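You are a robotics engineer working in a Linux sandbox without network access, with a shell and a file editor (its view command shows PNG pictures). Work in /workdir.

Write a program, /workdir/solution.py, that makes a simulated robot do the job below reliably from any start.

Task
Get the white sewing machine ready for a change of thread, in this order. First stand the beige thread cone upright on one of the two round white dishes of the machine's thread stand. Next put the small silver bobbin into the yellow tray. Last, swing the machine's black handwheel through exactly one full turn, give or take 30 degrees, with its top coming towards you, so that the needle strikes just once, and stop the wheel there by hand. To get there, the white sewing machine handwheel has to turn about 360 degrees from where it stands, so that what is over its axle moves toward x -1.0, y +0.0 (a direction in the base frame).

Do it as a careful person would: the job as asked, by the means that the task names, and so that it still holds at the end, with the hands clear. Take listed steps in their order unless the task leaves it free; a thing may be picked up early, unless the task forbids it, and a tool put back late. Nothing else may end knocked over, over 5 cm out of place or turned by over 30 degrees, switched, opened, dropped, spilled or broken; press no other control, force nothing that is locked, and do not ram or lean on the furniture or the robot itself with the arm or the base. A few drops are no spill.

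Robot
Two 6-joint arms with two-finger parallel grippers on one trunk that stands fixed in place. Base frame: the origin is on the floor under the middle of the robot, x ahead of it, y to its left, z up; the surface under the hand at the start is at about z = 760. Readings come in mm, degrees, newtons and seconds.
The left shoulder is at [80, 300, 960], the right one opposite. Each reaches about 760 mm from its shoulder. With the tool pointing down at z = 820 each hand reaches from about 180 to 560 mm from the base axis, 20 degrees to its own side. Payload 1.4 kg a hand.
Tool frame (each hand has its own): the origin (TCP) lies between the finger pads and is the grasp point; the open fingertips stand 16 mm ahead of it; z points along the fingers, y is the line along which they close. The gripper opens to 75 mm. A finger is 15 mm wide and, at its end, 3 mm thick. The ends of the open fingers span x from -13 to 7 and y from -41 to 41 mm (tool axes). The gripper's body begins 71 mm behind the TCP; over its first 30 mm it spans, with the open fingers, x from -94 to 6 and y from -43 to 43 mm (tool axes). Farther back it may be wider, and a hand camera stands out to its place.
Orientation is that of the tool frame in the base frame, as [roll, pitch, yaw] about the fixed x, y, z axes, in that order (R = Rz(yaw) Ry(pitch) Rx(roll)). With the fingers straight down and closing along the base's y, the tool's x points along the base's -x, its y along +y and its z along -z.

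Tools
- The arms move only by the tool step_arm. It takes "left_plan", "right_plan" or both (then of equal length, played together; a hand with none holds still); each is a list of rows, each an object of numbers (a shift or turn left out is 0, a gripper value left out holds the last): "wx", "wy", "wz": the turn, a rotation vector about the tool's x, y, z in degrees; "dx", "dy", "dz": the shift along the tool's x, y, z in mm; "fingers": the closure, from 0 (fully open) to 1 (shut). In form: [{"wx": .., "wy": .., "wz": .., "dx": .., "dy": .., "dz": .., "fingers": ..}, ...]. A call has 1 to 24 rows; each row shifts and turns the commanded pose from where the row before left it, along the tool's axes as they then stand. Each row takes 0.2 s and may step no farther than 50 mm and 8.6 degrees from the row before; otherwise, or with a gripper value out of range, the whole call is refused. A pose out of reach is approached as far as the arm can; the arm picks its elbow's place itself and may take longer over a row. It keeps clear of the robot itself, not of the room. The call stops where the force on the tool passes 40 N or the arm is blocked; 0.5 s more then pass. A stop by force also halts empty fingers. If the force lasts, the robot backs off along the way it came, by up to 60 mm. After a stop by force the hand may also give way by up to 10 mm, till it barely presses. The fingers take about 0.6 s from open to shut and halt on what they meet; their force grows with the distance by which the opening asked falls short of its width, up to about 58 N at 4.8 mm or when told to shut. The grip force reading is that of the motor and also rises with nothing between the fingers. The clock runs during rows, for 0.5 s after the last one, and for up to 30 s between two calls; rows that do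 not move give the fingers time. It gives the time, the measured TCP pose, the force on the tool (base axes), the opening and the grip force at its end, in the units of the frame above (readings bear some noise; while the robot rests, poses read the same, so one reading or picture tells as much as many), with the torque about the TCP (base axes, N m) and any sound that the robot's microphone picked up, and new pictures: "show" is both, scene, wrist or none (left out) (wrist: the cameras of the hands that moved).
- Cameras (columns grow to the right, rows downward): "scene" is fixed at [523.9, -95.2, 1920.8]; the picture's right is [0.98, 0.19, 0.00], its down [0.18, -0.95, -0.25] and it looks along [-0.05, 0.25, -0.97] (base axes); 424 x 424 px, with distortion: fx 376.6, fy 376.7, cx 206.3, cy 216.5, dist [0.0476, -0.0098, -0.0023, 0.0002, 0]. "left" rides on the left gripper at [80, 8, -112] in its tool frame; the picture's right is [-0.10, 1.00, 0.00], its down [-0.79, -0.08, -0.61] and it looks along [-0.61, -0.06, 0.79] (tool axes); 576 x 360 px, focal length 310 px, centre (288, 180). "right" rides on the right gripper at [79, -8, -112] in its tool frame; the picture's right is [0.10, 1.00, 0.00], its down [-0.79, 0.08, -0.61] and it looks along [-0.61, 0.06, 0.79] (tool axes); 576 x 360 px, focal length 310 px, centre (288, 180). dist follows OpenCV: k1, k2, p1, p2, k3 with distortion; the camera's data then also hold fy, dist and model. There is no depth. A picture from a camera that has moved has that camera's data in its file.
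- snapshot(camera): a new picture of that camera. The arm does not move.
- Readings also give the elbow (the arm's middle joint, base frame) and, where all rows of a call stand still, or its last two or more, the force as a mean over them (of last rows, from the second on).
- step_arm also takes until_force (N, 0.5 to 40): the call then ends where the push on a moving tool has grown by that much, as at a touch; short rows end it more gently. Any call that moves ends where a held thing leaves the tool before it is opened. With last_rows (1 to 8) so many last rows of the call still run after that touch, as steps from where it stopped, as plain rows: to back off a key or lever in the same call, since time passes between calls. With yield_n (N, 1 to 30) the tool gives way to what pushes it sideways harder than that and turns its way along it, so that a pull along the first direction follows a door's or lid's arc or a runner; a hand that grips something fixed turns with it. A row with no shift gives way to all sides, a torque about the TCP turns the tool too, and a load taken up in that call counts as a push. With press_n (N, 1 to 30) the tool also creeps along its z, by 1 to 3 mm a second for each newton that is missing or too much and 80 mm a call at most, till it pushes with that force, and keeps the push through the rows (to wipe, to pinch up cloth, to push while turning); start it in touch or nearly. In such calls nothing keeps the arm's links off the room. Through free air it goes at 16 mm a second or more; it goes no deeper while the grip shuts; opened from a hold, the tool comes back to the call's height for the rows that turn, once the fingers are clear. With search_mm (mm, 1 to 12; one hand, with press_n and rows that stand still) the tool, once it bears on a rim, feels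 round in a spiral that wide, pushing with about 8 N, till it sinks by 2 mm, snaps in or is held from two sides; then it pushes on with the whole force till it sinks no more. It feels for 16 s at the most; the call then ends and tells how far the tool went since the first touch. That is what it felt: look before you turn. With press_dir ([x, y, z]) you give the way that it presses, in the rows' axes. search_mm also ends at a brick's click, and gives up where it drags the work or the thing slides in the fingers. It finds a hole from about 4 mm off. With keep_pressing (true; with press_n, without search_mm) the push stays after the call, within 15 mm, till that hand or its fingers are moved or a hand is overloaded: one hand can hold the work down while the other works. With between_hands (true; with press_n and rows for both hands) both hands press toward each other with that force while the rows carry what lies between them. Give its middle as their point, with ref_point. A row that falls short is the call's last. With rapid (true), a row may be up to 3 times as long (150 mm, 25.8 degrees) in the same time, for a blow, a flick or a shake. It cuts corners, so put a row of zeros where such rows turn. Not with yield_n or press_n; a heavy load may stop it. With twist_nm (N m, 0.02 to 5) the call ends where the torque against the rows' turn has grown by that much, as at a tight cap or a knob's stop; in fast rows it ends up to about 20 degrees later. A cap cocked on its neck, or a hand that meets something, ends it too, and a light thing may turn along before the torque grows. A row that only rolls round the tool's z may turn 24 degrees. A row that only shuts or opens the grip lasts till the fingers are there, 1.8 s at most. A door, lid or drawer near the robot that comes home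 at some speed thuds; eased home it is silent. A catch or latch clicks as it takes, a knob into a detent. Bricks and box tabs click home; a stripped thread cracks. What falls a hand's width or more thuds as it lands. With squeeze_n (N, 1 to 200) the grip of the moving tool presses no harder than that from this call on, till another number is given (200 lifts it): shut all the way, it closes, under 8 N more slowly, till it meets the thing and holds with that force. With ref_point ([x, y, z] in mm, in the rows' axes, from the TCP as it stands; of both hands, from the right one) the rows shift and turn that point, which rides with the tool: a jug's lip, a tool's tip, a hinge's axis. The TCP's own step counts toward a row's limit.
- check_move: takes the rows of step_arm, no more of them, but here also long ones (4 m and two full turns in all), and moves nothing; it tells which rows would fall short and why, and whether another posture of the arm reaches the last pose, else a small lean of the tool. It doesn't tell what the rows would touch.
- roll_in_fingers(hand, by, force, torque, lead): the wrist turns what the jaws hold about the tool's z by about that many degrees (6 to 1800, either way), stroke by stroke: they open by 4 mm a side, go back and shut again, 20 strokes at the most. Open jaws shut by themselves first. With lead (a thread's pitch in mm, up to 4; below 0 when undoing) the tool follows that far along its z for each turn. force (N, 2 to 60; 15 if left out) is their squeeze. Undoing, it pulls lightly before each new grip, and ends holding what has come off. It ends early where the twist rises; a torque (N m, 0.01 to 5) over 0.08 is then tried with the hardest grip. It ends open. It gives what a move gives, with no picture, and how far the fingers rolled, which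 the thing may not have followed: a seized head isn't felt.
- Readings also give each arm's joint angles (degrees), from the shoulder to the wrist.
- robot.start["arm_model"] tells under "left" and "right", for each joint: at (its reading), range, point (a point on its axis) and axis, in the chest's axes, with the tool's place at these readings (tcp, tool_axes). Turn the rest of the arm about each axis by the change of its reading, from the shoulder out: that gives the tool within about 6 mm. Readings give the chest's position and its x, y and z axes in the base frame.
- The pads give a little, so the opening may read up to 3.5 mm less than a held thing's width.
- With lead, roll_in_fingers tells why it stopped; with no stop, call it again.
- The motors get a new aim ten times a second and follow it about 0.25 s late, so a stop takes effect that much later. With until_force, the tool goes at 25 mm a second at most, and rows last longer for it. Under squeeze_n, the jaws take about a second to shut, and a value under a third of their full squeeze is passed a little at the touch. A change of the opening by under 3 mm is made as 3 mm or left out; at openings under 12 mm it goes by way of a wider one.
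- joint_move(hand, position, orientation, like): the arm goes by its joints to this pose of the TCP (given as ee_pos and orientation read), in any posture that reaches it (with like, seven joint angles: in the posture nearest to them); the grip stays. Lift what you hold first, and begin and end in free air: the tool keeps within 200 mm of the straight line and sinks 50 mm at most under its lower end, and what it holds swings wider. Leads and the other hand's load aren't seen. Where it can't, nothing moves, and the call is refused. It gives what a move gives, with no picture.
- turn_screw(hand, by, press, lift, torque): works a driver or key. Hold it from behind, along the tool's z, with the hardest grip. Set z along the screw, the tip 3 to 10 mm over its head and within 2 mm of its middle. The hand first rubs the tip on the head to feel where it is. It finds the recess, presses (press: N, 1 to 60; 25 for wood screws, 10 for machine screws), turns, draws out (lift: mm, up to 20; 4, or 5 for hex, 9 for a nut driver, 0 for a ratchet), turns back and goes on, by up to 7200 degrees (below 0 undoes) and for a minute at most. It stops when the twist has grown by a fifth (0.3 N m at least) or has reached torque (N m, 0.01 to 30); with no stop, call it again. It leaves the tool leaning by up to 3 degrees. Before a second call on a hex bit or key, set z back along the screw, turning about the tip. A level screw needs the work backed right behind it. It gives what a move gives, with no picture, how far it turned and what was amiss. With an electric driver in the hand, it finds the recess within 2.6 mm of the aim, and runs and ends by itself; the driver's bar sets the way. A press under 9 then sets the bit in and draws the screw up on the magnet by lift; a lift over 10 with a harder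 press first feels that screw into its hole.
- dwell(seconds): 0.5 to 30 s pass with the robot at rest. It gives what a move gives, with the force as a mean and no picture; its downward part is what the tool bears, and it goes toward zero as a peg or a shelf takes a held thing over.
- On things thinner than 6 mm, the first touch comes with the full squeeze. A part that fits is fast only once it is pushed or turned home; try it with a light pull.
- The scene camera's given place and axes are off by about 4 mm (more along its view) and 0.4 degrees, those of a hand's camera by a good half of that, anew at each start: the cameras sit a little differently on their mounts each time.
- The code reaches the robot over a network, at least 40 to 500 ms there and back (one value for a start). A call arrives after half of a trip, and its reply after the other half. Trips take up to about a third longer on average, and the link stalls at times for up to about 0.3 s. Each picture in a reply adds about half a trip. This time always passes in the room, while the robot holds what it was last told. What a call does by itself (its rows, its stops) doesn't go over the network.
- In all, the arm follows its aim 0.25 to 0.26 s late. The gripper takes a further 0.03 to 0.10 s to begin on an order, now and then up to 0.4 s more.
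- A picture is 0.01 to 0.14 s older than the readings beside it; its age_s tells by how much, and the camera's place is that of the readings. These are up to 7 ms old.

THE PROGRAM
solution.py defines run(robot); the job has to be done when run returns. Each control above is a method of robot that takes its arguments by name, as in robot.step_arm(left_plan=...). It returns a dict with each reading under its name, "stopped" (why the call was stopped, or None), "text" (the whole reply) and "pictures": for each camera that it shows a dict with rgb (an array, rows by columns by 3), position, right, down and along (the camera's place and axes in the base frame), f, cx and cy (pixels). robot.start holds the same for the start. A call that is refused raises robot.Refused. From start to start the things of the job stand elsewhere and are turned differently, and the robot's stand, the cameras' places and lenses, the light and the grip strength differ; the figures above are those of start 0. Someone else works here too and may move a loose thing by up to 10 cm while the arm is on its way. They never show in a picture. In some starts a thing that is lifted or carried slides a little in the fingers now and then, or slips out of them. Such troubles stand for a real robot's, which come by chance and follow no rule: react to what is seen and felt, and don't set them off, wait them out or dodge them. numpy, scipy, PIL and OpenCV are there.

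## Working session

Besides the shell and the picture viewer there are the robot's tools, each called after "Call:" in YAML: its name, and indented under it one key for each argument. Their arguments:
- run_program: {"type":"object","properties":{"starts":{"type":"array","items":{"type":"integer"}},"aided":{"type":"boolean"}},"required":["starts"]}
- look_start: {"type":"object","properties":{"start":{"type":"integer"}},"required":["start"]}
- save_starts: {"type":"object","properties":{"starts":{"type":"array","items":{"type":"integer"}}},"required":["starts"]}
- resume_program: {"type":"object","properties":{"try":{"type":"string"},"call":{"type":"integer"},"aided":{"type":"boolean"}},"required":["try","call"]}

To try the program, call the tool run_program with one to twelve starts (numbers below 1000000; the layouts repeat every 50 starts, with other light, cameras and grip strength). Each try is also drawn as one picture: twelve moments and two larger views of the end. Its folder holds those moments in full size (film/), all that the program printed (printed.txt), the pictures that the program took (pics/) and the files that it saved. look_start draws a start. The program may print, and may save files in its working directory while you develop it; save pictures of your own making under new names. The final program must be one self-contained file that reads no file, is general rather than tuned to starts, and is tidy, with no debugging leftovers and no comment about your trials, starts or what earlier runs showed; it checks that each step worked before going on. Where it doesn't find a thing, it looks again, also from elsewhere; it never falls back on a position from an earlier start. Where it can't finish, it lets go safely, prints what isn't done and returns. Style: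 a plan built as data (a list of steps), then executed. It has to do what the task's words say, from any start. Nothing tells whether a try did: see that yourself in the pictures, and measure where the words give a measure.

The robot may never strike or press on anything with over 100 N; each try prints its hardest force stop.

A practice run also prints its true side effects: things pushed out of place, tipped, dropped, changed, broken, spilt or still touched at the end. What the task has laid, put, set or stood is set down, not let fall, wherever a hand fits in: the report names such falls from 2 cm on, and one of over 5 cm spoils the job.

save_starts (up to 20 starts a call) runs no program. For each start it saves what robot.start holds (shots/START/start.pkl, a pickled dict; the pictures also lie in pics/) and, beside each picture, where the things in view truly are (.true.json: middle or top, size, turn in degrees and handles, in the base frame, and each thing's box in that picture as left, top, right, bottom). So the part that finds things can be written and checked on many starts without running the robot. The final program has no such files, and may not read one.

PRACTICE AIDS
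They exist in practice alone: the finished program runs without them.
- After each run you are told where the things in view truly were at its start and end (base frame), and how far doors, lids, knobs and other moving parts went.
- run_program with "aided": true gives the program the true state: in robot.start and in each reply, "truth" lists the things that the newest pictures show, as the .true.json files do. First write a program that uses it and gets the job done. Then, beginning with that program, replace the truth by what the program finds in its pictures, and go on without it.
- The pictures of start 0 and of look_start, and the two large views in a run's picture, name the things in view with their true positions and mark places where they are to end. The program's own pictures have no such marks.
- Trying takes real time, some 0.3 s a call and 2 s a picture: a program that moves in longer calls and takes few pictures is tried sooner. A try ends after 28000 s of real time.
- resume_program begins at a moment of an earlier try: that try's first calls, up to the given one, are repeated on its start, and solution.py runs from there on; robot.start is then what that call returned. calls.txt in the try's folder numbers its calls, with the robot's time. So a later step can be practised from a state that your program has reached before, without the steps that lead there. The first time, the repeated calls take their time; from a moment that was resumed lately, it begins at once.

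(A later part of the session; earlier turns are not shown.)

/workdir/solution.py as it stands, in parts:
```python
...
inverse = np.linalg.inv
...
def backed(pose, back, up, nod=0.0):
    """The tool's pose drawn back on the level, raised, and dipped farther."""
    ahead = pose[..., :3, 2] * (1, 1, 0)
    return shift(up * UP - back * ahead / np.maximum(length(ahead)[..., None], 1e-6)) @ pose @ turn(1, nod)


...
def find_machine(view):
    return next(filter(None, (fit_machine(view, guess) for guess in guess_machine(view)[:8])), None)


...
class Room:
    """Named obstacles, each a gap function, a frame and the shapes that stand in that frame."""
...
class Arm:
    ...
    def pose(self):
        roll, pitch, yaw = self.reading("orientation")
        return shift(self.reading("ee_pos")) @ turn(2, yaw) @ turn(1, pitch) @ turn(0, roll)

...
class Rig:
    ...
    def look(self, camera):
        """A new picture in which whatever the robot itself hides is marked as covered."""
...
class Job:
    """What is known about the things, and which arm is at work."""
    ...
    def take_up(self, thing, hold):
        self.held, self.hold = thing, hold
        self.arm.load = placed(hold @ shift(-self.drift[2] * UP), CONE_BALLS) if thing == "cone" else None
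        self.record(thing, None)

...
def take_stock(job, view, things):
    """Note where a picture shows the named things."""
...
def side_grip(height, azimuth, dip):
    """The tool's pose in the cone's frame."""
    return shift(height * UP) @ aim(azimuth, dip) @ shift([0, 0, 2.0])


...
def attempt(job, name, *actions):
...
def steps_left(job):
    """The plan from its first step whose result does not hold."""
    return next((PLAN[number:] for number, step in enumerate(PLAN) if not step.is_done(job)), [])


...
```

```bash
cd /workdir && cat src/i_bobbin.py src/j_wheel.py src/k_run.py
```

```text
# ---------------------------------------------------------------- the bobbin
# The fingertips go down on the table on either side of it and pinch its rims.

PINCH = shift([3.0, 0.0, 5.0 - FINGERTIP])  # from the middle of the pinched bobbin to the tool
PICK_OPENING, LAY_OPENING = 56.0, 42.0


def top_grip(place, azimuth, dip):
    return shift(place + 7.0 * UP) @ aim(azimuth, dip) @ PINCH


def hovering(grip, distance):
    """The tool drawn back along its fingers, so that the hand's camera still sees the place."""
    return shift(0.2 * distance * UP) @ grip @ shift([0, 0, -0.8 * distance])


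def top_grip_eases(job, hand, place, dip, opening):
    """For each azimuth, the ease of a grip at a place, with reach to spare."""
    grips, outward = top_grip(place, AZIMUTHS, dip), place - ARM_BASE[hand]
    stages = np.stack([hovering(grips, distance) for distance in (0.0, 30.0, 70.0)], axis=1)
    ease = job.rig.room_now().ease(hand, stages, opening, touching=("table",), ignoring=("bobbin",))
    stretched = joint_room(solve_joints(hand, shift(20.0 * outward / length(outward)) @ grips)) < 0
    return np.minimum(ease, 0.7) - 0.3 * stretched - 0.001 * np.abs(wrap(AZIMUTHS - heading(outward)))


def best_pinching(job, hand, place, dip):
    """The ease and the azimuth of the best grip that has nothing dark under its fingertips and has not failed yet."""
    eases = top_grip_eases(job, hand, place, dip, PICK_OPENING)
    tips = np.column_stack(combinations((-12, 6), np.array([-0.7, -0.5, 0.5, 0.7]) * PICK_OPENING, [FINGERTIP]))
    ground = job.rig.overview.values("light", apply(top_grip(place, AZIMUTHS, dip), tips), 1.0)
    eases -= 1 - ramp(ground, 0.3, 0.5).mean(axis=1)
    for failed_hand, azimuth in job.failed_grips:
        eases -= 0.12 * (failed_hand == hand) * (np.abs(wrap(AZIMUTHS - azimuth)) < 25)
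    return eases.max(), AZIMUTHS[np.argmax(eases)]


def best_laying(job, hand, tray, dip):
    """The ease of laying down a bobbin taken at that dip, and the tool's pose for it in the tray's frame."""
    options = []
    for offset, change in zip(*combinations((0.0, -25.0, 25.0), (0.0, -10.0, 10.0, -20.0, 20.0))):
        place = apply(tray, [(offset, 0, TRAY_FLOOR)])[0]
        eases = top_grip_eases(job, hand, place, dip + change, LAY_OPENING) - 0.004 * abs(offset) - 0.012 * abs(change)
        options.append((eases.max(), inverse(tray) @ top_grip(place, AZIMUTHS[np.argmax(eases)], dip + change)))
        if options[0][0] > 0.4:
            break
    return max(options, key=lambda option: option[0])


def choose_bobbin_grip(job, place, tray):
    options = []
    for hand in HANDS:
        for dip in (100.0, 90.0, 80.0, 70.0, 60.0, 50.0):
            picking, azimuth = best_pinching(job, hand, place, dip)
            if picking > -0.5:
                laying = best_laying(job, hand, tray, dip)[0]
                options.append((min(picking, laying + 0.2) - 0.005 * abs(dip - 80), hand, azimuth, dip))
    score, *choice = max(options, default=(-1.0,))
    job.note("bobbin grip", best=score, choice=" ".join(map(str, choice)))  # DEV
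    if score < -0.5:
        raise Trouble("neither arm reaches both the bobbin and the tray")
    return choice


def approach_bobbin(job, place, azimuth, dip):
    """Bring the hand just over the bobbin in two stages, each with a look; gives its place as the hand sees it."""
    rig, arm = job.rig, job.arm
    arm.travel(hovering(top_grip(place, azimuth, dip), 70.0))
    arm.fingers(PICK_OPENING)
    arm.settle(4.0)
    view = rig.look(arm.hand)
    fix = shift(fingertip_offset(view, arm.pose, arm.opening))
    view.pose, rig.camera_fixes[arm.hand] = view.pose @ fix, rig.camera_fixes[arm.hand] @ fix
    likeness, seen = sight_bobbin(view, place, 45.0, 16.0)
    job.note("bobbin seen", guess=place, seen=seen, scores=[likeness], reach=45, doubt=16)  # DEV
    if likeness > 0.33:
        job.false_leads.pop()
        arm.slide(hovering(top_grip(seen, azimuth, dip), 28.0))
        arm.settle()
        guess = seen  # DEV
        likeness, seen = sight_bobbin(rig.look(arm.hand), seen, 18.0, 12.0)
        job.note("bobbin seen", guess=guess, seen=seen, scores=[likeness], reach=18, doubt=12)  # DEV
    if likeness <= 0.33:
        raise job.lose_track("bobbin")
    return seen


def straddle_bobbin(job, place, azimuth, dip):
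    """Put the open fingertips down on either side of the bobbin; gives its place, seen afresh unless it is hidden."""
    arm, goal = job.arm, place
    for _ in range(3):
        arm.slide(backed(top_grip(goal, azimuth, dip), 0.0, 12.0))
        arm.settle(1.5)
        arm.lower_to_touch(30.0)
        arm.rest()
        view, level = job.rig.look(arm.hand), apply(arm.pose, [(2.0, 0.0, FINGERTIP)])[0, 2] - 2.0
        top = view.on_level(view.project(place + BOBBIN_HEIGHT * UP), level + BOBBIN_HEIGHT)[0]
        likeness, seen = sight_bobbin(view, top - BOBBIN_HEIGHT * UP, 18.0, 4.0)
        job.note("bobbin seen", guess=top - BOBBIN_HEIGHT * UP, seen=seen, scores=[likeness], reach=18, doubt=4)  # DEV
        place = seen if likeness > 0.42 else place
        miss = (place - (arm.pose @ inverse(PINCH))[:3, 3]) * (1, 1, 0)
        ahead, aside, _ = miss @ turn(2, azimuth)[:3, :3]
        job.note("table", ahead=ahead, aside=aside, level=level, z=place[2] - level, goal=goal[2] - level)  # DEV
        if abs(ahead) < 4.5 and abs(aside) < 10:
            break
        goal = goal + 0.8 * miss
        arm.slide(backed(arm.aimed, 0.0, 14.0))
    else:
        raise Trouble("the fingertips do not come down beside the bobbin")
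    return place


def take_bobbin(job):
    tray, place = locate(job, "tray"), locate(job, "bobbin")[:3, 3]
    job.false_leads.append(place)
    job.record("bobbin", None)
    hand, azimuth, dip = choose_bobbin_grip(job, place, tray)
    job.failed_grips.append((hand, azimuth))
    arm = job.use(hand)
    place = straddle_bobbin(job, approach_bobbin(job, place, azimuth, dip), azimuth, dip)
    arm.fingers(0.0, 20.0)
    job.note("bobbin gripped", opening=arm.opening)  # DEV
    if not 8 < arm.opening < 30:
        raise job.lose_track("bobbin")
    job.origin, job.width, job.failed_grips = arm.pose, arm.opening, []
    job.take_up("bobbin", inverse(arm.pose) @ shift(place))
    arm.slide(backed(arm.aimed, 8.0, 40.0))
    arm.refuge = None
    check_hold(job)


def sight_tray(job, tray, reach):
    """Where the hand's camera shows the tray, within reach of a pose, and how far its ends are from that."""
    seen = find_tray(job.rig.look(job.arm.hand), patch(tray[:3, 3], reach, 6.0))
    job.note("tray seen", tray=tray, seen=seen, opening=job.arm.opening)  # DEV
    if seen is None:
        raise job.lose_track("tray")
    seen = seen if seen[:3, 0] @ tray[:3, 0] > 0 else seen @ turn(2, 180.0)
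    return seen, length(apply(seen - tray, [(-60, 0, 0), (60, 0, 0)])).max()


def hover_over_tray(job):
    """Carry the bobbin over the tray. Gives the tray's pose as the hand sees it and the laying pose in its frame."""
    arm = job.arm
    for _ in range(3):
        tray = locate(job, "tray")
        grip = best_laying(job, arm.hand, tray, np.degrees(np.arctan2(-job.hold[2, 2], -job.hold[0, 2])))[1]
        job.note("laying", grip=grip, dip=np.degrees(np.arcsin(-grip[2, 2])))  # DEV
        arm.travel(hovering(tray @ grip, 70.0))
        arm.settle(4.0)
        check_hold(job)
        seen, moved = sight_tray(job, tray, 120.0)
        if moved < 40:
            return seen, grip
        job.record("tray", shift((TABLE_TOP - seen[2, 3]) * UP) @ seen)
    raise job.lose_track("tray")


def lay_bobbin(job):
    rig, arm = job.rig, job.arm
    tray, grip = hover_over_tray(job)
    arm.slide(backed(tray @ grip, 5.0, 32.0))
    arm.settle(3.0)
    if sight_tray(job, tray, 30.0)[1] > 25:
        raise job.lose_track("tray")
    arm.slide(backed(tray @ grip, 0.0, 18.0))
    set_down(job, LAY_OPENING)
    arm.slide(backed(arm.aimed, 0.0, 30.0), push=np.zeros(3))
    arm.slide(hovering(arm.aimed, 45.0))
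    arm.fingers(WIDEST)
    job.bobbin_laid = bobbin_shows_in_tray(rig.look(arm.hand), tray)
    job.note("laid", ok=job.bobbin_laid)  # DEV
    if not job.bobbin_laid:
        arm.park()
        job.bobbin_laid = bobbin_shows_in_tray(rig.look("scene"), tray)
    if not job.bobbin_laid:
        raise Trouble("the bobbin does not show in the tray")


# ---------------------------------------------------------------- the handwheel
# The shut fingertips press on the wheel's face, a quarter turn from its white mark, and take it round like a crank.

FULL_TURN, CLOSE_ENOUGH = 360.0, 18.0
CRANK_RADIUS, CRANK_LEAD, CRANK_PRESS = 38.0, -90.0, 9.0
MOST_BEND = 12.5                         # how far the push may bend the arm's springy joints, in all
NAIL = np.array([-6.0, 3.0, FINGERTIP])  # the point of the fingertips that meets the wheel


def crank_poses(wheel, slant, angles, gap, radius=CRANK_RADIUS):
    return wheel @ shift(spoke(np.asarray(angles, float), radius) - (0, gap, 0)) @ slant @ shift(-NAIL)


def nail_place(arm, wheel):
    """The angle, gap and radius at which the fingertips are before the wheel's face."""
    x, y, z = apply(inverse(wheel) @ arm.pose, [NAIL])[0]
    return np.degrees(np.arctan2(-x, z)), -y, np.hypot(x, z)


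def choose_crank(job, wheel):
    """The hand, and its orientation in the wheel's frame, that go round most easily with reach to spare."""
    azimuths, dips = combinations(np.arange(45.0, 116.0, 5.0), np.arange(0.0, 31.0, 5.0))
    slants = aim(azimuths, dips)
    poses = np.stack([crank_poses(wheel, slants, angle, gap, radius) for angle in range(0, 360, 45)
                      for gap, radius in ((-12.0, CRANK_RADIUS + 14), (60.0, CRANK_RADIUS))], axis=1)
    options = []
    for hand in HANDS:
        ease = job.rig.room_now().ease(hand, poses, 0.0, touching=("wheel", "machine"))
        scores = np.minimum(ease, 0.7) - 0.01 * np.abs(azimuths - 90) - 0.012 * np.abs(dips - 9)
        options.append((scores.max(), hand, np.argmax(scores)))
    score, hand, best = max(options)
    job.note("crank", score=score, which=hand, az=azimuths[best], dip=dips[best])  # DEV
    if score < -0.6:
        raise Trouble("neither arm reaches the wheel")
    return hand, slants[best]


def read_wheel(job, wheel, reach, leeway=180.0):
    """Look at the wheel and add up how far its mark has come. Gives the wheel's frame and whether the mark showed.

    A mark counts if, within the leeway, it has come no farther than the fingertips have.
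    """
    view = job.rig.look(job.arm.hand)
    seen = sight_wheel(view, wheel, reach)
    mark = None if seen is None else find_mark(view, seen)
    odds = 0.0 if mark is None or job.mark is None else wrap(mark - job.mark - job.unseen / 2)
    marked = mark is not None and abs(odds) <= abs(job.unseen) / 2 + leeway
    if marked:
        job.mark, job.turned, job.unseen = mark, job.turned + job.unseen / 2 + odds, 0.0
    nail = apply(inverse(wheel) @ job.arm.pose, [NAIL])[0]  # DEV
    job.note("wheel", wheel=wheel, seen=seen, mark=mark, turned=job.turned, unseen=job.unseen, true=[x["now"] for x in job.rig.readings.get("truth", []) if "handwheel" in x["name"]], nail=[np.hypot(nail[0], nail[2]), np.degrees(np.arctan2(-nail[0], nail[2])) % 360, nail[1]])  # DEV
    return wheel if seen is None else seen, marked


def turn_left(job):
    return FULL_TURN - job.turned - job.unseen


def face_wheel(job, wheel, slant):
    """Hold the hand before the wheel where its camera sees the mark, and give the wheel's frame."""
    for angle, gap in ((90.0, 70.0), (180.0, 70.0), (270.0, 70.0), (90.0, 40.0), (0.0, 90.0)):
        job.arm.travel(crank_poses(wheel, slant, angle, gap))
        job.arm.settle(4.0)
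        wheel, marked = read_wheel(job, wheel, 36.0)
        if marked:
            return wheel
    raise Trouble("the wheel's mark does not show")


def stroke_wheel(job, wheel, slant, stroke, press, drive):
    """Take the wheel on from where the fingertips are; tells by how many degrees they followed."""
    arm = job.arm
    angle, gap, radius = nail_place(arm, wheel)
    if gap < -22 or not 12 < radius < WHEEL_RADIUS + 8:
        raise Trouble("the fingertips have slid from their place on the wheel")
    angles = angle + np.linspace(0, stroke, 6)
    pushes = ((0, press, 0) + spoke(angles + 90, np.sign(stroke) * drive)) @ wheel[:3, :3].T
    poses = crank_poses(wheel, slant, angles, gap, radius)
    path = solve_joints(arm.hand, poses, 12.0)
    bend = length(rotvec_of(inverse(poses) @ tool_pose(arm.hand, path + spring(arm.hand, path, pushes)))).max()
    job.note("stroke", drive=drive, press=press, stroke=stroke, bend=bend)  # DEV
    try:
        arm.follow(path, 6.0, pushes * min(1.0, MOST_BEND / bend))
    finally:
        followed = wrap(nail_place(arm, wheel)[0] - angle)
        job.unseen += followed
    job.note("twist", moved=followed, twist=length(rotvec_of(inverse(arm.pose) @ arm.command)), off=length((arm.pose - arm.command)[:3, 3]))  # DEV
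    return followed


def crank(job, wheel, slant):
    """Take the wheel round to the end of its turn, hold it still there and lift off.

    The drive grows where the fingertips fall short of a stroke, the press where the mark falls short of them.
    """
    arm, seat, way = job.arm, job.mark + CRANK_LEAD, np.sign(turn_left(job))
    press, drive = CRANK_PRESS, 2.3
    arm.slide(crank_poses(wheel, slant, seat, 20.0), 20.0)
    arm.settle()
    wheel = read_wheel(job, wheel, 12.0, 30.0)[0]
    arm.slide(crank_poses(wheel, slant, seat, -4.0))
    arm.rest(press * wheel[:3, 1])
    for _ in range(50):
        expected = turn_left(job)
        read_wheel(job, wheel @ shift([0, -nail_place(arm, wheel)[1], 0]), 9.0, 45.0)
        if way * turn_left(job) < 5:
            break
        press = np.clip(press + 0.08 * way * (turn_left(job) - expected), max(CRANK_PRESS, 1.6 * drive), 16.0)
        stroke = way * np.clip(0.4 * way * turn_left(job), 7.0, 25.0)
        drive = np.clip(drive + 0.04 * way * (stroke - stroke_wheel(job, wheel, slant, stroke, press, drive)), 0.0, 9.0)
    arm.rest(press * wheel[:3, 1])
    arm.slide(arm.aimed, push=np.zeros(3))
    arm.slide(shift(-30 * wheel[:3, 1]) @ arm.aimed)


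def turn_wheel(job):
    wheel = job.rig.machine @ shift(WHEEL_FACE)
    hand, slant = choose_crank(job, wheel)
    job.use(hand).fingers(0.0, 15.0)
    wheel = face_wheel(job, wheel, slant)
    if not wheel_has_turned(job):
        crank(job, wheel, slant)
        face_wheel(job, wheel, slant)


def wheel_has_turned(job):
    return job.unseen == 0 and abs(turn_left(job)) < CLOSE_ENOUGH


# ---------------------------------------------------------------- the plan

Step = namedtuple("Step", "name actions is_done tries")

PLAN = [Step("find the sewing machine", (locate_machine,), lambda job: job.rig.room is not None, 3),
        Step("pick up the thread cone", (let_go, take_cone), lambda job: holds_cone_well(job) or cone_stands_on_dish(job), 10),
        Step("stand the cone on a dish", (stand_cone, survey), cone_stands_on_dish, 7),
        Step("pick up the bobbin", (take_bobbin,), lambda job: job.held == "bobbin" or job.bobbin_laid, 14),
        Step("lay the bobbin in the tray", (lay_bobbin, survey), lambda job: job.bobbin_laid, 6),
        Step("turn the handwheel once", (turn_wheel, survey), wheel_has_turned, 8)]


def back_off(job):
    """After trouble, take the hand back into free air and look at the table again.

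    A cone that may have slid, or may drag on the table, is put down to be taken afresh.
    """
    arm = job.arm
    if arm is None:
        return
    arm.rest()
    if job.held:
        job.rig.call("dwell", seconds=1.5)
        if arm.opening < 6:
            job.give_up(None)
        elif job.held == "cone" and (barely_lifted(job) or not holds_cone_well(job)):
            let_go(job)
    elif 6 < arm.opening < 50:
        arm.fingers(WIDEST)
    if arm.refuge is not None:
        arm.slide(arm.refuge)
    glance(job)
    survey(job)


def attempt(job, name, *actions):
    try:
        for action in actions:
            action(job)
    except (Trouble, ValueError) as trouble:
        job.note("TROUBLE", name=name, what=str(trouble))  # DEV
        __import__("traceback").print_exc() if isinstance(trouble, ValueError) else None  # DEV
        print(f"{name}: {trouble}")
        return False
    return True


def steps_left(job):
    """The plan from its first step whose result does not hold."""
    return next((PLAN[number:] for number, step in enumerate(PLAN) if not step.is_done(job)), [])


def run(robot):
    job, tries = Job(robot), Counter()
    while left := steps_left(job):
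        step = left[0]
        tries[step.name] += 1
        if tries[step.name] > step.tries:
            break
        if not attempt(job, step.name, *step.actions):
            attempt(job, "back off", back_off)
    if job.rig.room is not None:
        attempt(job, "let go", let_go)
        attempt(job, "take the hands away", park_arms)
    print("Not done: " + "; ".join(step.name for step in left if not step.is_done(job)) if left else "Done.")
```

```bash
cd /workdir && cat src/f_motion.py; cat dev/x_fault.py; cat dev/build.py; cat dev/x_look.py
```

```text
# ---------------------------------------------------------------- moving the arms

PARKED = np.array([0.0, -15.0, 105.0, 78.0, 90.0, 0.0])


class Arm:
    """One arm. Its joints are springy: it is told its `target` angles, plus a `trim`, plus what its `push` takes."""

    def __init__(self, rig, hand):
        self.rig, self.hand = rig, hand
        self.load = None    # balls round what the hand carries
        self.refuge = None  # the pose in free air from which it went to work
        self.restart()

    def restart(self):
        self.command, self.target, self.trim, self.push = self.pose, self.joints, np.zeros(6), np.zeros(3)

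    def reading(self, name):
        return self.rig.readings[f"{self.hand}_{name}"]

    @property
    def joints(self):
        return np.array(self.reading("joint angles"))[[0, 1, 3, 4, 5, 6]]

    @property
    def pose(self):
        roll, pitch, yaw = self.reading("orientation")
        return shift(self.reading("ee_pos")) @ turn(2, yaw) @ turn(1, pitch) @ turn(0, roll)

    @property
    def opening(self):
        return self.reading("opening")

    @property
    def aimed(self):
        return tool_pose(self.hand, self.target)

    def step(self, rows, **options):
        reply = self.rig.call("step_arm", **{f"{self.hand}_plan": rows}, **options)
        if reply["stopped"] or "out of reach" in reply["text"]:
            self.restart()
            raise Trouble(reply["stopped"] or f"the {self.hand} arm fell short")

    def play(self, commands, pace):
        """Go through commanded joint angles, starting and ending softly so that the arm does not swing.

        A row takes the tool or the elbow about `pace` mm at the most.
        """
        commands = np.clip(commands, JOINT_LIMITS[0] + (1, 1, 16, 1, 1, 1), JOINT_LIMITS[1] - 1)
        commands = np.vstack([solve_joints(self.hand, self.command, np.inf), commands])
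        poses = np.concatenate([self.command[None], tool_pose(self.hand, commands)])
        hops = inverse(poses[:-1]) @ poses[1:]
        swings = np.abs(np.diff(commands[:, :3], axis=0, prepend=commands[:1, :3])) @ (4.0, 5.0, 2.0)
        run = np.cumsum(np.max([length(hops[:, :3, 3]), 6.0 * length(rotvec_of(hops)), swings], axis=0) + 1e-6)
        marks = run[-1] * np.sin(np.linspace(0, np.pi / 2, int(1.6 * run[-1] / pace) + 2)[1:]) ** 2
        poses = tool_pose(self.hand, np.column_stack([np.interp(marks, run, column) for column in commands.T]))
        for first in range(0, len(poses), 24):
            batch = poses[first:first + 24]
            hops = inverse(np.concatenate([self.command[None], batch[:-1]])) @ batch
            self.step([dict(zip(("dx", "dy", "dz", "wx", "wy", "wz"), map(float, row)))
                       for row in np.hstack([hops[:, :3, 3], rotvec_of(hops)])])
            self.command = batch[-1]

    def follow(self, path, pace, push=None):
        """Go along a path of joint angles while the push changes evenly, or as given for each point."""
        if not (joint_room(path) > -8).all():
            raise Trouble(f"the {self.hand} arm cannot reach")
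        pushes = push if np.ndim(push) == 2 else np.linspace(self.push, self.push if push is None else push, len(path))
        self.target, self.push = path[-1], pushes[-1]
        self.play(path + self.trim + spring(self.hand, path, pushes), pace)

    def travel(self, pose):
        """Go to a pose by a way that keeps clear of everything."""
        goal = solve_joints(self.hand, pose)
        if joint_room(goal) < -4:
            raise Trouble(f"the {self.hand} arm cannot reach")
        path = self.rig.room_now().route(self.hand, self.target, goal, self.opening, self.load)
        self.trim, self.refuge = np.zeros(6), None
        self.follow(path, 40.0 if self.load is None else 30.0)
        self.refuge = pose

    def slide(self, pose, pace=12.0, push=None):
        """Go to a pose in a straight line."""
        self.follow(solve_joints(self.hand, blend(self.aimed, pose, np.linspace(0, 1, 12)), 12.0), pace, push)

    def settle(self, tolerance=2.0):
        """Make up for friction and sag till the tool is where it is meant to be."""
        for _ in range(4):
            miss = inverse(self.aimed) @ self.pose
            if length(miss[:3, 3]) < tolerance and length(rotvec_of(miss)) < 2.0:
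                return
            self.trim = np.clip(self.trim + 0.8 * (self.target - self.joints), -5.0, 5.0)
            self.follow(self.target[None], 8.0)

    def lower_to_touch(self, depth):
        """Lower the tool bit by bit till more than friction holds it up; tells whether it did, within the depth."""
        heights, lag = [self.pose[2, 3]], 5.0 + vertical_slack(self.hand, self.target)
        for _ in range(int(3 * depth / lag) + 6):
            self.slide(shift(-lag / 3 * UP) @ self.aimed)
            heights.append(self.pose[2, 3])
            resting = len(heights) > 2 and heights[-3] - heights[-1] < lag / 6
            if resting and heights[-1] > tool_pose(self.hand, self.target + self.trim)[2, 3] + lag:
                return True
        return False

    def rest(self, push=(0.0, 0.0, 0.0)):
        """Aim at where the tool is, so that it bears nothing and does not spring away on letting go."""
        self.trim, self.push = np.zeros(6), np.array(push, float)
        self.follow(self.joints[None], 10.0)

    def fingers(self, opening, squeeze=200.0):
        self.step([{"fingers": float(np.clip(1.0 - opening / WIDEST, 0, 1))}], squeeze_n=squeeze)

    def rise(self, height):
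        """Lift the tool straight toward a height, as far as there is reach and room."""
        if self.aimed[2, 3] < height:
            poses = blend(self.aimed, backed(self.aimed, 0.0, height - self.aimed[2, 3]), np.linspace(0, 1, 12))
            ease = self.rig.room_now().ease(self.hand, poses[:, None], self.opening, ignoring=("cone",))
            self.slide(poses[np.cumprod(ease >= min(ease[0], 0.3)).sum() - 1], 25.0)

    def park(self):
        """Fold the arm up where it hides least of the table from the scene camera."""
        view = self.rig.overview
        options = PARKED - np.outer((10, 35, 60, 85), np.eye(6)[0])
        pixels = view.project(table_spots(self.rig.machine, 30.0))
        hidden = [sample(view.ball_mask(*arm_balls(self.hand, joints, WIDEST)).astype(np.float32), pixels).sum()
                  for joints in options]
        best = options[np.argmin(hidden + 2.0 * np.arange(len(options)))]
        if np.abs(best - self.target).max() > 1:
            self.travel(tool_pose(self.hand, best))


class Rig:
    """The robot: its arms, its cameras, its newest readings and the room round it."""

    def __init__(self, robot):
        self.robot, self.readings = robot, robot.start
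        self.arms = {hand: Arm(self, hand) for hand in HANDS}
        self.camera_fixes = {camera: np.eye(4) for camera in ("scene", *HANDS)}
        self.machine = self.room = self.overview = None

    def call(self, control, **arguments):
        try:
            reply = getattr(self.robot, control)(**arguments)
        except self.robot.Refused as refusal:
            raise Trouble(f"the robot refused: {refusal}") from refusal
        self.readings = {**self.readings, **reply}
        return reply

    def room_now(self):
        for hand, arm in self.arms.items():
            self.room.put_balls(hand, *np.array_split(np.column_stack(arm_balls(hand, arm.joints, arm.opening)), 8))
        return self.room

    def look(self, camera):
        """A new picture in which whatever the robot itself hides is marked as covered."""
        view = View(self.call("snapshot", camera=camera)["pictures"][camera])
        view.pose = view.pose @ self.camera_fixes[camera]
        for hand, arm in self.arms.items():
            if hand == camera:
                view.covered |= view.shape_mask([apply(arm.pose, shape) for shape in gripper_shapes(arm.opening)], 8)
            elif camera == "scene":
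                view.covered |= view.ball_mask(*arm_balls(hand, arm.joints, arm.opening))
        return view


_done=set()
def _rng(job): return np.random.default_rng(int(abs(job.rig.robot.start['left_ee_pos'][0]*1000+job.rig.robot.start['right_ee_pos'][1]*77)))
def _tip(job):
    if 'cone' in _done: return stand_cone(job)
    _done.add('cone');arm=job.arm;g=_rng(job)
    for k in range(20):
        a=g.uniform(0,360);axis=np.array([np.cos(np.radians(a)),np.sin(np.radians(a)),0])
        p=shift(arm.aimed[:3,3]+22*UP)@twist(52*axis)@shift(-arm.aimed[:3,3])@arm.aimed
        if job.rig.room_now().ease(arm.hand,p[None,None],WIDEST)[0]>0.1: break
    print('FAULT tip axis',round(a))
    arm.slide(p);arm.fingers(WIDEST);job.rig.call('dwell',seconds=2.0)
    arm.slide(backed(arm.aimed,10,70),push=np.zeros(3));arm.fingers(0.0)
    raise Trouble('FAULT cone')
def _drop(job):
    if 'bobbin' in _done: return lay_bobbin(job)
    _done.add('bobbin');arm=job.arm;g=_rng(job)
    arm.slide(arm.aimed@turn(0,g.uniform(-15,15)));arm.fingers(40.0);arm.fingers(0.0)
    raise Trouble('FAULT bobbin')
PLAN[2]=PLAN[2]._replace(actions=(_tip,survey))
PLAN[4]=PLAN[4]._replace(actions=(_drop,survey))
PLAN.pop()
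del PLAN[3:]
import glob,sys,re
def text(dev=True):
    s=''.join(open(f).read() for f in sorted(glob.glob('/workdir/src/?_*.py')))
    return s if dev else ''.join(l for l in s.splitlines(True) if not l.rstrip().endswith('# DEV'))
if __name__=='__main__':
    open('/workdir/dev/S.py','w').write(text())
    if len(sys.argv)>1:
        if sys.argv[1]=='final': open('/workdir/solution.py','w').write(text(False))
        else:
            extra=open(sys.argv[2]).read() if len(sys.argv)>2 else ''
            open('/workdir/solution.py','w').write(text()+extra+"\n\nimport sys;sys.path.insert(0,'/workdir/dev')\nimport harness\nrun=harness.wrapped(run)\n")


def run(robot):
    job=Job(robot);rig=job.rig;arm=rig.arms['left']
    for k in range(2):
        v=rig.look('left');rig.look('scene')
        cs=[x for x in rig.readings.get('truth',[]) if x['name']=='thread cone']
        x=min(cs,key=lambda x:length(np.array(x['centre'])-arm.pose[:3,3]))
        print(arm.pose[:3,3],arm.reading('orientation'),arm.opening,arm.reading('grasp_force'),{k:x[k] for k in x if k not in('box',)},apply(inverse(arm.pose),[x['centre']]))
        rig.call('dwell',seconds=1.0)
```

```bash
cd /workdir && sed -n 1,30p runs/038_start1042/calls.txt | cut -c1-220; cat dev/harness.py
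```

```text
1 0.1 s snapshot
2 7.9 s step_arm
3 10.8 s step_arm
4 11.1 s snapshot
5 18.8 s step_arm
6 20.6 s step_arm
7 21.5 s step_arm
8 21.8 s snapshot
9 22.9 s step_arm
10 23.1 s snapshot
11 26.7 s step_arm
12 27.0 s snapshot
13 29.4 s step_arm
14 30.3 s step_arm
15 31.3 s step_arm
16 31.5 s snapshot
17 32.7 s step_arm
18 34.8 s step_arm
19 35.0 s snapshot
20 36.6 s step_arm
21 38.4 s step_arm
22 40.3 s step_arm
23 41.2 s step_arm
24 43.5 s dwell
25 47.6 s step_arm
26 47.9 s snapshot
27 48.5 s snapshot
28 56.1 s step_arm
29 57.2 s step_arm
30 58.3 s step_arm
"""dev only: logs every reply and builds solution.py"""
import pickle,time,traceback,numpy as np
class Logged:
    def __init__(s,robot): s._r=robot;s.start=robot.start;s.Refused=robot.Refused;s.log=[('start',{},robot.start)];s.notes=[]
    def __getattr__(s,name):
        f=getattr(s._r,name)
        def g(**kw):
            r=f(**kw);s.log.append((name,kw,r));return r
        return g
    def note(s,tag,**kw): s.notes.append((len(s.log)-1,tag,kw))
    def save(s): pickle.dump((s.log,s.notes),open('log.pkl','wb'))
def wrapped(run):
    def go(robot):
        np.set_printoptions(precision=1,suppress=True,linewidth=170)
        L=Logged(robot)
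        try: run(L)
        except Exception: traceback.print_exc(limit=-4)
        finally: L.save()
    return go
```

```bash
cd /workdir && cat src/a_arm.py src/b_shapes.py src/e_room.py
```

```text
"""Ready the sewing machine for a change of thread: cone on a dish, bobbin in the tray, one turn of the wheel."""
from collections import Counter, namedtuple
from functools import cached_property

import cv2
import numpy as np
from scipy import ndimage, spatial, special
from scipy.spatial.transform import Rotation

HANDS = ("left", "right")
UP = np.array([0.0, 0.0, 1.0])


class Trouble(Exception):
    """A step did not go as planned."""


# ---------------------------------------------------------------- frames (4 x 4 matrices; mm and degrees)

def turn(axis, degrees):
    """Rotation about coordinate axis 0, 1 or 2; an array of angles gives a stack of frames."""
    angle = np.radians(degrees)
    i, j = (axis + 1) % 3, (axis + 2) % 3
    frame = np.tile(np.eye(4), np.shape(angle) + (1, 1))
    frame[..., i, i] = frame[..., j, j] = np.cos(angle)
    frame[..., j, i] = np.sin(angle)
    frame[..., i, j] = -np.sin(angle)
    return frame


def shift(offset):
    offset = np.asarray(offset, float)
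    frame = np.tile(np.eye(4), offset.shape[:-1] + (1, 1))
    frame[..., :3, 3] = offset
    return frame


def twist(rotvec):
    rotvec = np.asarray(rotvec, float)
    frame = np.tile(np.eye(4), rotvec.shape[:-1] + (1, 1))
    frame[..., :3, :3] = Rotation.from_rotvec(np.radians(rotvec)).as_matrix()
    return frame


def rotvec_of(frame):
    return Rotation.from_matrix(frame[..., :3, :3]).as_rotvec(degrees=True)


def apply(frame, points):
    """Points (n x 3) given in a frame, or in each of a stack of frames, as seen from outside."""
    return np.asarray(points, float) @ np.swapaxes(frame[..., :3, :3], -1, -2) + frame[..., None, :3, 3]


def wrap(degrees):
    return (degrees + 180.0) % 360.0 - 180.0


def heading(vector):
    return np.degrees(np.arctan2(vector[..., 1], vector[..., 0]))


def length(vectors):
    return np.linalg.norm(vectors, axis=-1)


def combinations(*ranges):
    """Every combination of the given values, as one array for each range."""
    return [axis.ravel() for axis in np.meshgrid(*ranges, indexing="ij")]


def blend(start, end, shares):
    """Poses on the straight way between two poses."""
    shares = np.asarray(shares, float)[:, None]
    poses = start @ twist(shares * rotvec_of(inverse(start) @ end))
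    poses[:, :3, 3] = start[:3, 3] + shares * (end[:3, 3] - start[:3, 3])
    return poses


inverse = np.linalg.inv


# ---------------------------------------------------------------- the arms

ARM_BASE = {"left": (60.0, 300.0, 960.0), "right": (60.0, -300.0, 960.0)}
JOINT_SIGNS = {"left": np.array([-1, 1, 1, 1, -1, -1]), "right": np.ones(6)}
JOINT_ZEROS = np.array([0, 0, 90, 0, 90, 0])
JOINT_LIMITS = np.array([[-148, -88, 2, -88, 2, -118], [173, 118, 175, 88, 178, 118]])
JOINT_STIFFNESS = np.array([80.0, 80.0, 80.0, 10.0, 10.0, 10.0])  # N m per radian
JOINT_SLACK = np.array([0.25, 0.85, 0.6, 0.65, 0.6, 0.4])         # how far friction may hold a joint back
SHOULDER, UPPER_ARM, FOREARM, WRIST, FLANGE = 20.0, 264.0, (245.0, 0.0, 60.0), 74.0, (166.3, 0.0, -44.0)
FINGERTIP = 16.0
WIDEST = 75.0


def aim(azimuth, dip, roll=0.0):
    """Tool orientation whose fingers point along the azimuth and dip below the horizontal."""
    return turn(2, azimuth) @ turn(1, dip) @ turn(0, roll) @ turn(1, 90.0)


def backed(pose, back, up, nod=0.0):
    """The tool's pose drawn back on the level, raised, and dipped farther."""
    ahead = pose[..., :3, 2] * (1, 1, 0)
    return shift(up * UP - back * ahead / np.maximum(length(ahead)[..., None], 1e-6)) @ pose @ turn(1, nod)


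def link_frames(hand, joints):
    """Frames of the upper arm, forearm, wrist, hand mount and tool."""
    angles = JOINT_SIGNS[hand] * (np.asarray(joints, float) - JOINT_ZEROS)
    upper = shift(ARM_BASE[hand]) @ turn(2, angles[..., 0]) @ shift([SHOULDER, 0, 0]) @ turn(1, angles[..., 1])
    fore = upper @ shift([0, 0, UPPER_ARM]) @ turn(1, angles[..., 2])
    wrist = fore @ shift(FOREARM) @ turn(1, angles[..., 3])
    mount = wrist @ shift([WRIST, 0, 0]) @ turn(2, -angles[..., 4])
    tool = mount @ turn(0, angles[..., 5]) @ shift(FLANGE) @ turn(1, 90.0)
    return upper, fore, wrist, mount, tool


def tool_pose(hand, joints):
    return link_frames(hand, joints)[-1]


def solve_joints(hand, poses, shortfall=0.0):
    """Joint angles for tool poses; not-a-number where the stretched arm misses them by more than the shortfall."""
    flange = poses @ turn(1, -90.0)
    centre = (flange @ shift(-np.array(FLANGE)))[..., :3, 3] - ARM_BASE[hand]
    swing = heading(centre)
    local = turn(2, -swing) @ flange
    dip = np.degrees(np.arctan2(-local[..., 2, 0], local[..., 0, 0]))
    yaw = -np.degrees(np.arcsin(np.clip(local[..., 1, 0], -1, 1)))
    rest = turn(2, yaw) @ turn(1, -dip) @ local
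    roll = np.degrees(np.arctan2(rest[..., 2, 1], rest[..., 1, 1]))
    out = length(centre[..., :2]) - SHOULDER - WRIST * np.cos(np.radians(dip))
    up = centre[..., 2] + WRIST * np.sin(np.radians(dip))
    span = np.hypot(out, up)
    cosine = (UPPER_ARM ** 2 + span ** 2 - length(FOREARM) ** 2) / (2 * UPPER_ARM * span)
    cosine = np.where(span < UPPER_ARM + length(FOREARM) + shortfall, np.clip(cosine, -1, 1), np.nan)
    lean = np.pi / 2 - np.arctan2(up, out) - np.arccos(cosine)
    slope = np.arctan2(up - UPPER_ARM * np.cos(lean), out - UPPER_ARM * np.sin(lean))
    fore = np.degrees(np.arctan2(FOREARM[2], FOREARM[0]) - slope)
    angles = np.stack([swing, np.degrees(lean), fore - np.degrees(lean), dip - fore, yaw, roll], axis=-1)
    return JOINT_SIGNS[hand] * angles + JOINT_ZEROS


def joint_room(joints):
    """Degrees to the nearest joint limit or to a stretched elbow; negative where out of reach."""
    room = np.minimum(joints - JOINT_LIMITS[0], JOINT_LIMITS[1] - joints)
    room[..., 2] -= 18.0
    return np.nan_to_num(room.min(axis=-1), nan=-99.0)


def spring(hand, joints, force):
    """How far past their angles the springy joints must be told to go, for the fingertips to push with `force`."""
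    probes = joints[..., None, :] + np.vstack([np.zeros(6), 0.01 * np.eye(6)])
    tips = apply(tool_pose(hand, probes), [(0, 0, FINGERTIP)])[..., 0, :]
    levers = (tips[..., 1:, :] - tips[..., :1, :]) / 1000.0 / np.radians(0.01)
    return np.degrees((levers @ force[..., None])[..., 0] / JOINT_STIFFNESS)


def vertical_slack(hand, joints):
    """How far friction alone may hold the tool above its command."""
    heights = tool_pose(hand, joints + np.vstack([np.zeros(6), np.diag(JOINT_SLACK)]))[:, 2, 3]
    return np.abs(heights[1:] - heights[0]).sum()


def chain(start, end, count):
    """Balls (x, y, z, radius) in a row."""
    return np.linspace(start, end, count)


def finger_balls(opening):
    balls = []
    for side in (-1, 1):
        pad = side * opening / 2
        balls += [chain((-3, pad + side * 2, 9, 7), (-8, pad + side * 7, -22, 12), 4),
                  chain((-8, pad + side * 11, -40, 15), (-8, pad + side * 16, -60, 18), 2),
                  chain((-24, pad + side * 8, -36, 14), (-56, pad + side * 12, -64, 18), 3)]
    return np.vstack(balls)


HAND_BALLS = np.vstack([[(x, y, -88, 22) for x in (-14, -44, -74) for y in (-28, 0, 28)],
                        [(-44, 0, -120, 36)], chain((5, 0, -135, 12), (55, 0, -128, 12), 4), [(88, -9, -118, 23), (88, 9, -118, 23)]])
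LINK_BALLS = (np.vstack([chain((0, 0, 0, 44), (0, 0, 200, 44), 6), [(0, 0, UPPER_ARM, 62)]]),
              np.vstack([[(35, 0, 45, 62)], chain((80, 0, 60, 40), (245, 0, 60, 40), 6)]),
              np.array([(35, 0, 25, 38), (74, 0, 45, 38), (74, 0, 65, 38)]),
              np.array([(-12, 0, 0, 40), (18, 0, 0, 38)]))
SHOULDER_BALLS = 4
BALLS_BEFORE_FINGERS = len(np.vstack(LINK_BALLS + (HAND_BALLS,)))


def gripper_shapes(opening):
    """The fingers and the gripper's body as convex shapes in the tool's frame."""
    finger = np.array([(2, 0, 16), (-6, 0, 16), (2, 3, 16), (-6, 3, 16), (6, 0, -50), (-60, 0, -55), (6, 22, -55),
                       (-30, 32, -62), (6, 26, -66), (6, 0, -66)]) + (0, opening / 2, 0)
    body = np.column_stack(combinations((-94, 8), (-52, 52), (-101, -68)))
    return finger, finger * (1, -1, 1), body


def arm_balls(hand, joints, opening, load=None):
    """Centres and radii of balls that cover an arm; `load` holds more balls in the tool's frame."""
    tool = [HAND_BALLS, finger_balls(opening)] + ([] if load is None else [load])
    groups = LINK_BALLS + (np.vstack(tool),)
    centres = [apply(frame, balls[:, :3]) for frame, balls in zip(link_frames(hand, joints), groups)]
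    return np.concatenate(centres, axis=-2), np.concatenate([balls[:, 3] for balls in groups])


# ---------------------------------------------------------------- sizes of the things
# The machine's frame lies on the floor under the wheel: x leads away from the operator, y along the axle.

TABLE_TOP = 780.0
TABLE = (-262.0, 298.0, -311.0, 889.0)
BED, BED_TOP = (-130.0, 130.0, -5.0, 515.0), 798.0
WHEEL_FACE, WHEEL_RADIUS = np.array([0.0, -13.0, 1005.0]), 55.0
WHEEL_PROFILE = ((0.0, 52.0), (3.0, 55.0), (18.0, 55.0), (27.0, 50.0))  # (depth behind the face, radius)
POLE = (230.0, -171.0)
DISHES, DISH_RADIUS = np.array([(230.0, -86.0, 966.0), (230.0, -256.0, 966.0)]), 55.0
MACHINE_BOXES = np.array([(*BED, TABLE_TOP, BED_TOP),
                          (-62, 62, 20, 160, 798, 1075),       # pillar
                          (-95, -60, 40, 155, 838, 958),       # stitch dial and reverse lever
                          (-55, 80, 160, 400, 945, 1065),      # arm
                          (-85, -50, 200, 260, 990, 1035),     # thread tension
                          (-10, 10, 190, 220, 1060, 1125),     # spool pin
                          (-70, 80, 390, 500, 798, 1070),      # head
                          (-10, 20, 440, 470, 1060, 1125)])    # presser screw
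WHEEL_BOXES = np.array([(-55, 55, -13, 20, 975, 1035), (-44, 44, -13, 20, 961, 1049), (-30, 30, -13, 20, 950, 1060)])
STAND_POSTS = np.array([(*POLE, 10, TABLE_TOP, 1450), (*POLE, 32, TABLE_TOP, 792), (*POLE, 34, 945, 962)])
DISH_POSTS = np.array([(x, y, DISH_RADIUS, z - 14, z) for x, y, z in DISHES])
CLUTTER = (-270.0, 700.0, -1100.0, -345.0, 0.0, 950.0)  # kept out of: the crowded bench past the table's end
TRUNK_BOXES = np.array([(-100, 160, -450, 450, 800, 860), (-100, -20, -40, 40, 860, 1900)])
SHOULDER_POSTS = np.array([(x, y, 48, 860, 1010) for x, y, _ in ARM_BASE.values()])

# The cone from its foot up, as (height, radius) of the rims of its green foot, its thread and its green tip.
CONE_FOOT = ((0.0, 37.0), (4.0, 37.0), (16.0, 29.5))
CONE_THREAD = ((16.0, 29.5), (127.0, 22.0))
CONE_TIP = ((127.0, 11.7), (147.0, 10.5))
CONE_BALLS = np.vstack([[(26 * np.cos(a), 26 * np.sin(a), 10, 12) for a in np.radians(np.arange(0, 360, 45))],
                        chain((0, 0, 31, 30), (0, 0, 112, 24), 6), [(0, 0, 137, 14)]])
BOBBIN_RADIUS, BOBBIN_BORE, BOBBIN_HEIGHT = 13.0, 3.1, 11.0
BOBBIN_BOXES = np.array([(-11, 11, -11, 11, 0, BOBBIN_HEIGHT)])
TRAY_SIZE, TRAY_FLOOR = (150.0, 90.0, 18.0), 3.0
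TRAY_WALLS = np.array([(-75, 75, -45, -40, 0, 18), (-75, 75, 40, 45, 0, 18), (-75, -70, -45, 45, 0, 18), (70, 75, -45, 45, 0, 18)])
CONE_ANYWHERE = np.array([(*TABLE[:3], 450.0, TABLE_TOP, 930.0)])  # kept out of while the cone's place is unknown


def ring(centre, radius, count, axis=2):
    angles = np.linspace(0, 2 * np.pi, count, endpoint=False)
    across = np.eye(3)[[(axis + 1) % 3, (axis + 2) % 3]]
    return np.asarray(centre, float) + radius * np.column_stack([np.cos(angles), np.sin(angles)]) @ across


def rims(profile, count=20):
    return np.vstack([ring((0, 0, height), radius, count) for height, radius in profile])


def corners(box):
    return np.column_stack(combinations(box[0:2], box[2:4], box[4:6])).astype(float)


def post_rims(post):
    x, y, radius, bottom, top = post
    return rims(((bottom, radius), (top, radius))) + (x, y, 0)


def placed(pose, balls):
    return np.column_stack([apply(pose, balls[:, :3]), balls[:, 3]])


# ---------------------------------------------------------------- keeping clear of the room

ROOMY = 45.0  # the gap that a travelling arm likes to keep


def box_gaps(points, box):
    x, y, z = (np.abs(points[..., k] - (box[2 * k] + box[2 * k + 1]) / 2) - (box[2 * k + 1] - box[2 * k]) / 2
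               for k in range(3))
    outside = np.sqrt(np.maximum(x, 0) ** 2 + np.maximum(y, 0) ** 2 + np.maximum(z, 0) ** 2)
    return outside + np.minimum(np.maximum(np.maximum(x, y), z), 0)


def post_gaps(points, post):
    x, y, radius, bottom, top = post
    out = np.hypot(points[..., 0] - x, points[..., 1] - y) - radius
    up = np.abs(points[..., 2] - (bottom + top) / 2) - (top - bottom) / 2
    return np.hypot(np.maximum(out, 0), np.maximum(up, 0)) + np.minimum(np.maximum(out, up), 0)


def ball_gaps(points, balls):
    """Gaps to a cluster of balls; far from it, those to one ball round them all."""
    middle = balls[:, :3].mean(axis=0)
    gaps = length(points - middle) - np.max(length(balls[:, :3] - middle) + balls[:, 3])
    near = gaps < 2 * ROOMY
    gaps[near] = (spatial.distance.cdist(points[near], balls[:, :3]) - balls[:, 3]).min(axis=1)
    return gaps


class Room:
    """Named obstacles, each a gap function, a frame and the shapes that stand in that frame."""

    def __init__(self, machine):
        self.obstacles = {"table": (box_gaps, machine, [(-3000, 3000, -3000, 3000, 0, TABLE_TOP)]),
                          "bench": (box_gaps, machine, [CLUTTER]),
                          "machine": (box_gaps, machine, MACHINE_BOXES),
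                          "wheel": (box_gaps, machine, WHEEL_BOXES),
                          "stand": (post_gaps, machine, STAND_POSTS),
                          "dishes": (post_gaps, machine, DISH_POSTS),
                          "trunk": (box_gaps, np.eye(4), TRUNK_BOXES),
                          "shoulders": (post_gaps, np.eye(4), SHOULDER_POSTS)}

    def put_balls(self, name, *clusters):
        self.obstacles[name] = (ball_gaps, np.eye(4), [balls for balls in clusters if len(balls)])

    def put_boxes(self, name, frame, boxes):
        self.obstacles[name] = (box_gaps, frame, boxes)

    def remove(self, name):
        self.obstacles.pop(name, None)

    def gaps(self, hand, joints, opening, load=None, touching=(), ignoring=()):
        """Each of the arm's balls' gap to the nearest obstacle, but for those ignored or touched by fingers and load."""
        centres, radii = arm_balls(hand, joints, opening, load)
        nearest = np.full(centres.shape[:-1], 999.0)
        for name, (gaps_to, frame, shapes) in self.obstacles.items():
            if name != hand and name not in ignoring:
                counted = slice(SHOULDER_BALLS, BALLS_BEFORE_FINGERS if name in touching else None)
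                points = apply(inverse(frame), centres[..., counted, :])
                for shape in shapes:
                    nearest[..., counted] = np.minimum(nearest[..., counted], gaps_to(points, shape))
        return nearest - radii

    def ease(self, hand, poses, opening, load=None, touching=(), ignoring=()):
        """How comfortably the arm takes each row of poses: 1 with room to spare, 0 or less where it cannot."""
        joints = solve_joints(hand, poses)
        ease = np.minimum(joint_room(joints).min(axis=-1) / 18.0, 1.0)
        reachable = ease > 0
        if reachable.any():
            gaps = self.gaps(hand, joints[reachable], opening, load, touching, ignoring).min(axis=(-2, -1))
            ease[reachable] = np.minimum(ease[reachable], gaps / 35.0)
        return ease

    def route(self, hand, start, goal, opening, load=None):
        """A smooth path of joint angles that keeps clear, found by refining random bends of the straight one."""
        shares = np.linspace(0, 1, 36)[:, None]
        straight = start + shares * (goal - start)
        bumps = np.hstack([special.comb(4, k) * shares ** k * (1 - shares) ** (4 - k) for k in (1, 2, 3)])
        ends = np.array([start, goal])
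        end_gaps, end_centres = self.gaps(hand, ends, opening, load), arm_balls(hand, ends, opening, load)[0]

        def judge(bends):
            paths = straight + bumps @ bends
            centres, gaps = arm_balls(hand, paths, opening, load)[0], self.gaps(hand, paths, opening, load)
            wanted = np.minimum(ROOMY, np.minimum(*(end_gaps[k] + 0.3 * length(centres - end_centres[k]) for k in (0, 1))))
            lack = np.maximum(wanted - gaps, 0).max(axis=-1)
            strain = np.maximum(np.minimum(4.0, joint_room(ends).min()) - joint_room(paths), 0)
            travel = length(np.diff(centres, axis=1)).max(axis=-1).sum(axis=-1)
            costs = travel + 2.0 * (lack ** 2).mean(axis=1) ** 0.5 * 20 + 300.0 * strain.mean(axis=1)
            if load is not None:
                uprights = tool_pose(hand, paths)[..., 2, :3]
                costs += 600.0 * length(uprights - uprights[:, :1]).max(axis=1)
            clear = (gaps > np.minimum(0.4 * wanted, wanted - 4.0)).all(axis=(1, 2)) & (strain.max(axis=1) < 2)
            return costs + 1000.0 * ~clear, clear, lack.max(axis=1)

        dice, best = np.random.default_rng(0), np.zeros((1, 3, 6))
        _, clear, lack = judge(best)
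        for spread in (45.0, 90.0):
            if clear[0] and (lack[0] < 6 or spread > 45):
                break
            middle, spread = np.zeros((3, 6)), np.full((3, 6), spread) * (0.7, 0.7, 1, 1, 0.6, 0.3)
            for _ in range(10):
                bends = np.concatenate([best[:1], middle + spread * dice.standard_normal((90, 3, 6))])
                costs, clear, lack = judge(bends)
                order = np.argsort(costs)[:12]
                best, clear, lack = bends[order], clear[order], lack[order]
                middle, spread = best.mean(axis=0), 0.7 * best.std(axis=0) + 0.25 * spread
        if not clear[0]:
            raise Trouble(f"the {hand} arm has no clear way")
        return straight + bumps @ best[0]
```

```bash
cd /workdir && cat > dev/x_slid.py <<'EOF'

_run=run
def run(robot):
    job=Job(robot);rig=job.rig
    view=rig.look("scene");found=find_machine(view)
    rig.machine,rig.room=found[0],Room(found[0]);fix=inverse(view.pose)@found[1]
    view.pose,rig.camera_fixes["scene"],rig.overview=view.pose@fix,fix,view
    arm=job.arm=rig.arms['left'];arm.target=arm.joints
    take_stock(job,view,("tray","bobbin"))
    job.origin=backed(arm.pose,-6.0,-21.0);job.width=43.5;job.cone_carried=True
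    dip=np.degrees(np.arcsin(-arm.pose[2,2]))
    job.take_up("cone",inverse(side_grip(108.0,0.0,dip)))
    arm.refuge=backed(job.origin,95.0,35.0,20.0)
    print('opening',arm.opening,arm.pose[:3,3],dip)
    attempt(job,"back off",back_off)
    print('after back off',job.held,job.places['cone'])
    global Job_
    Job_=job
    tries=Counter()
    while left:=steps_left(job):
        step=left[0]
        if step.name=="pick up the bobbin": break
        tries[step.name]+=1
        if tries[step.name]>step.tries: break
        if not attempt(job,step.name,*step.actions): attempt(job,"back off",back_off)
    print([s.name for s in left])
EOF
python dev/build.py dev dev/x_slid.py && python -c "import ast;ast.parse(open('solution.py').read())"
```

```text
(no output)
```

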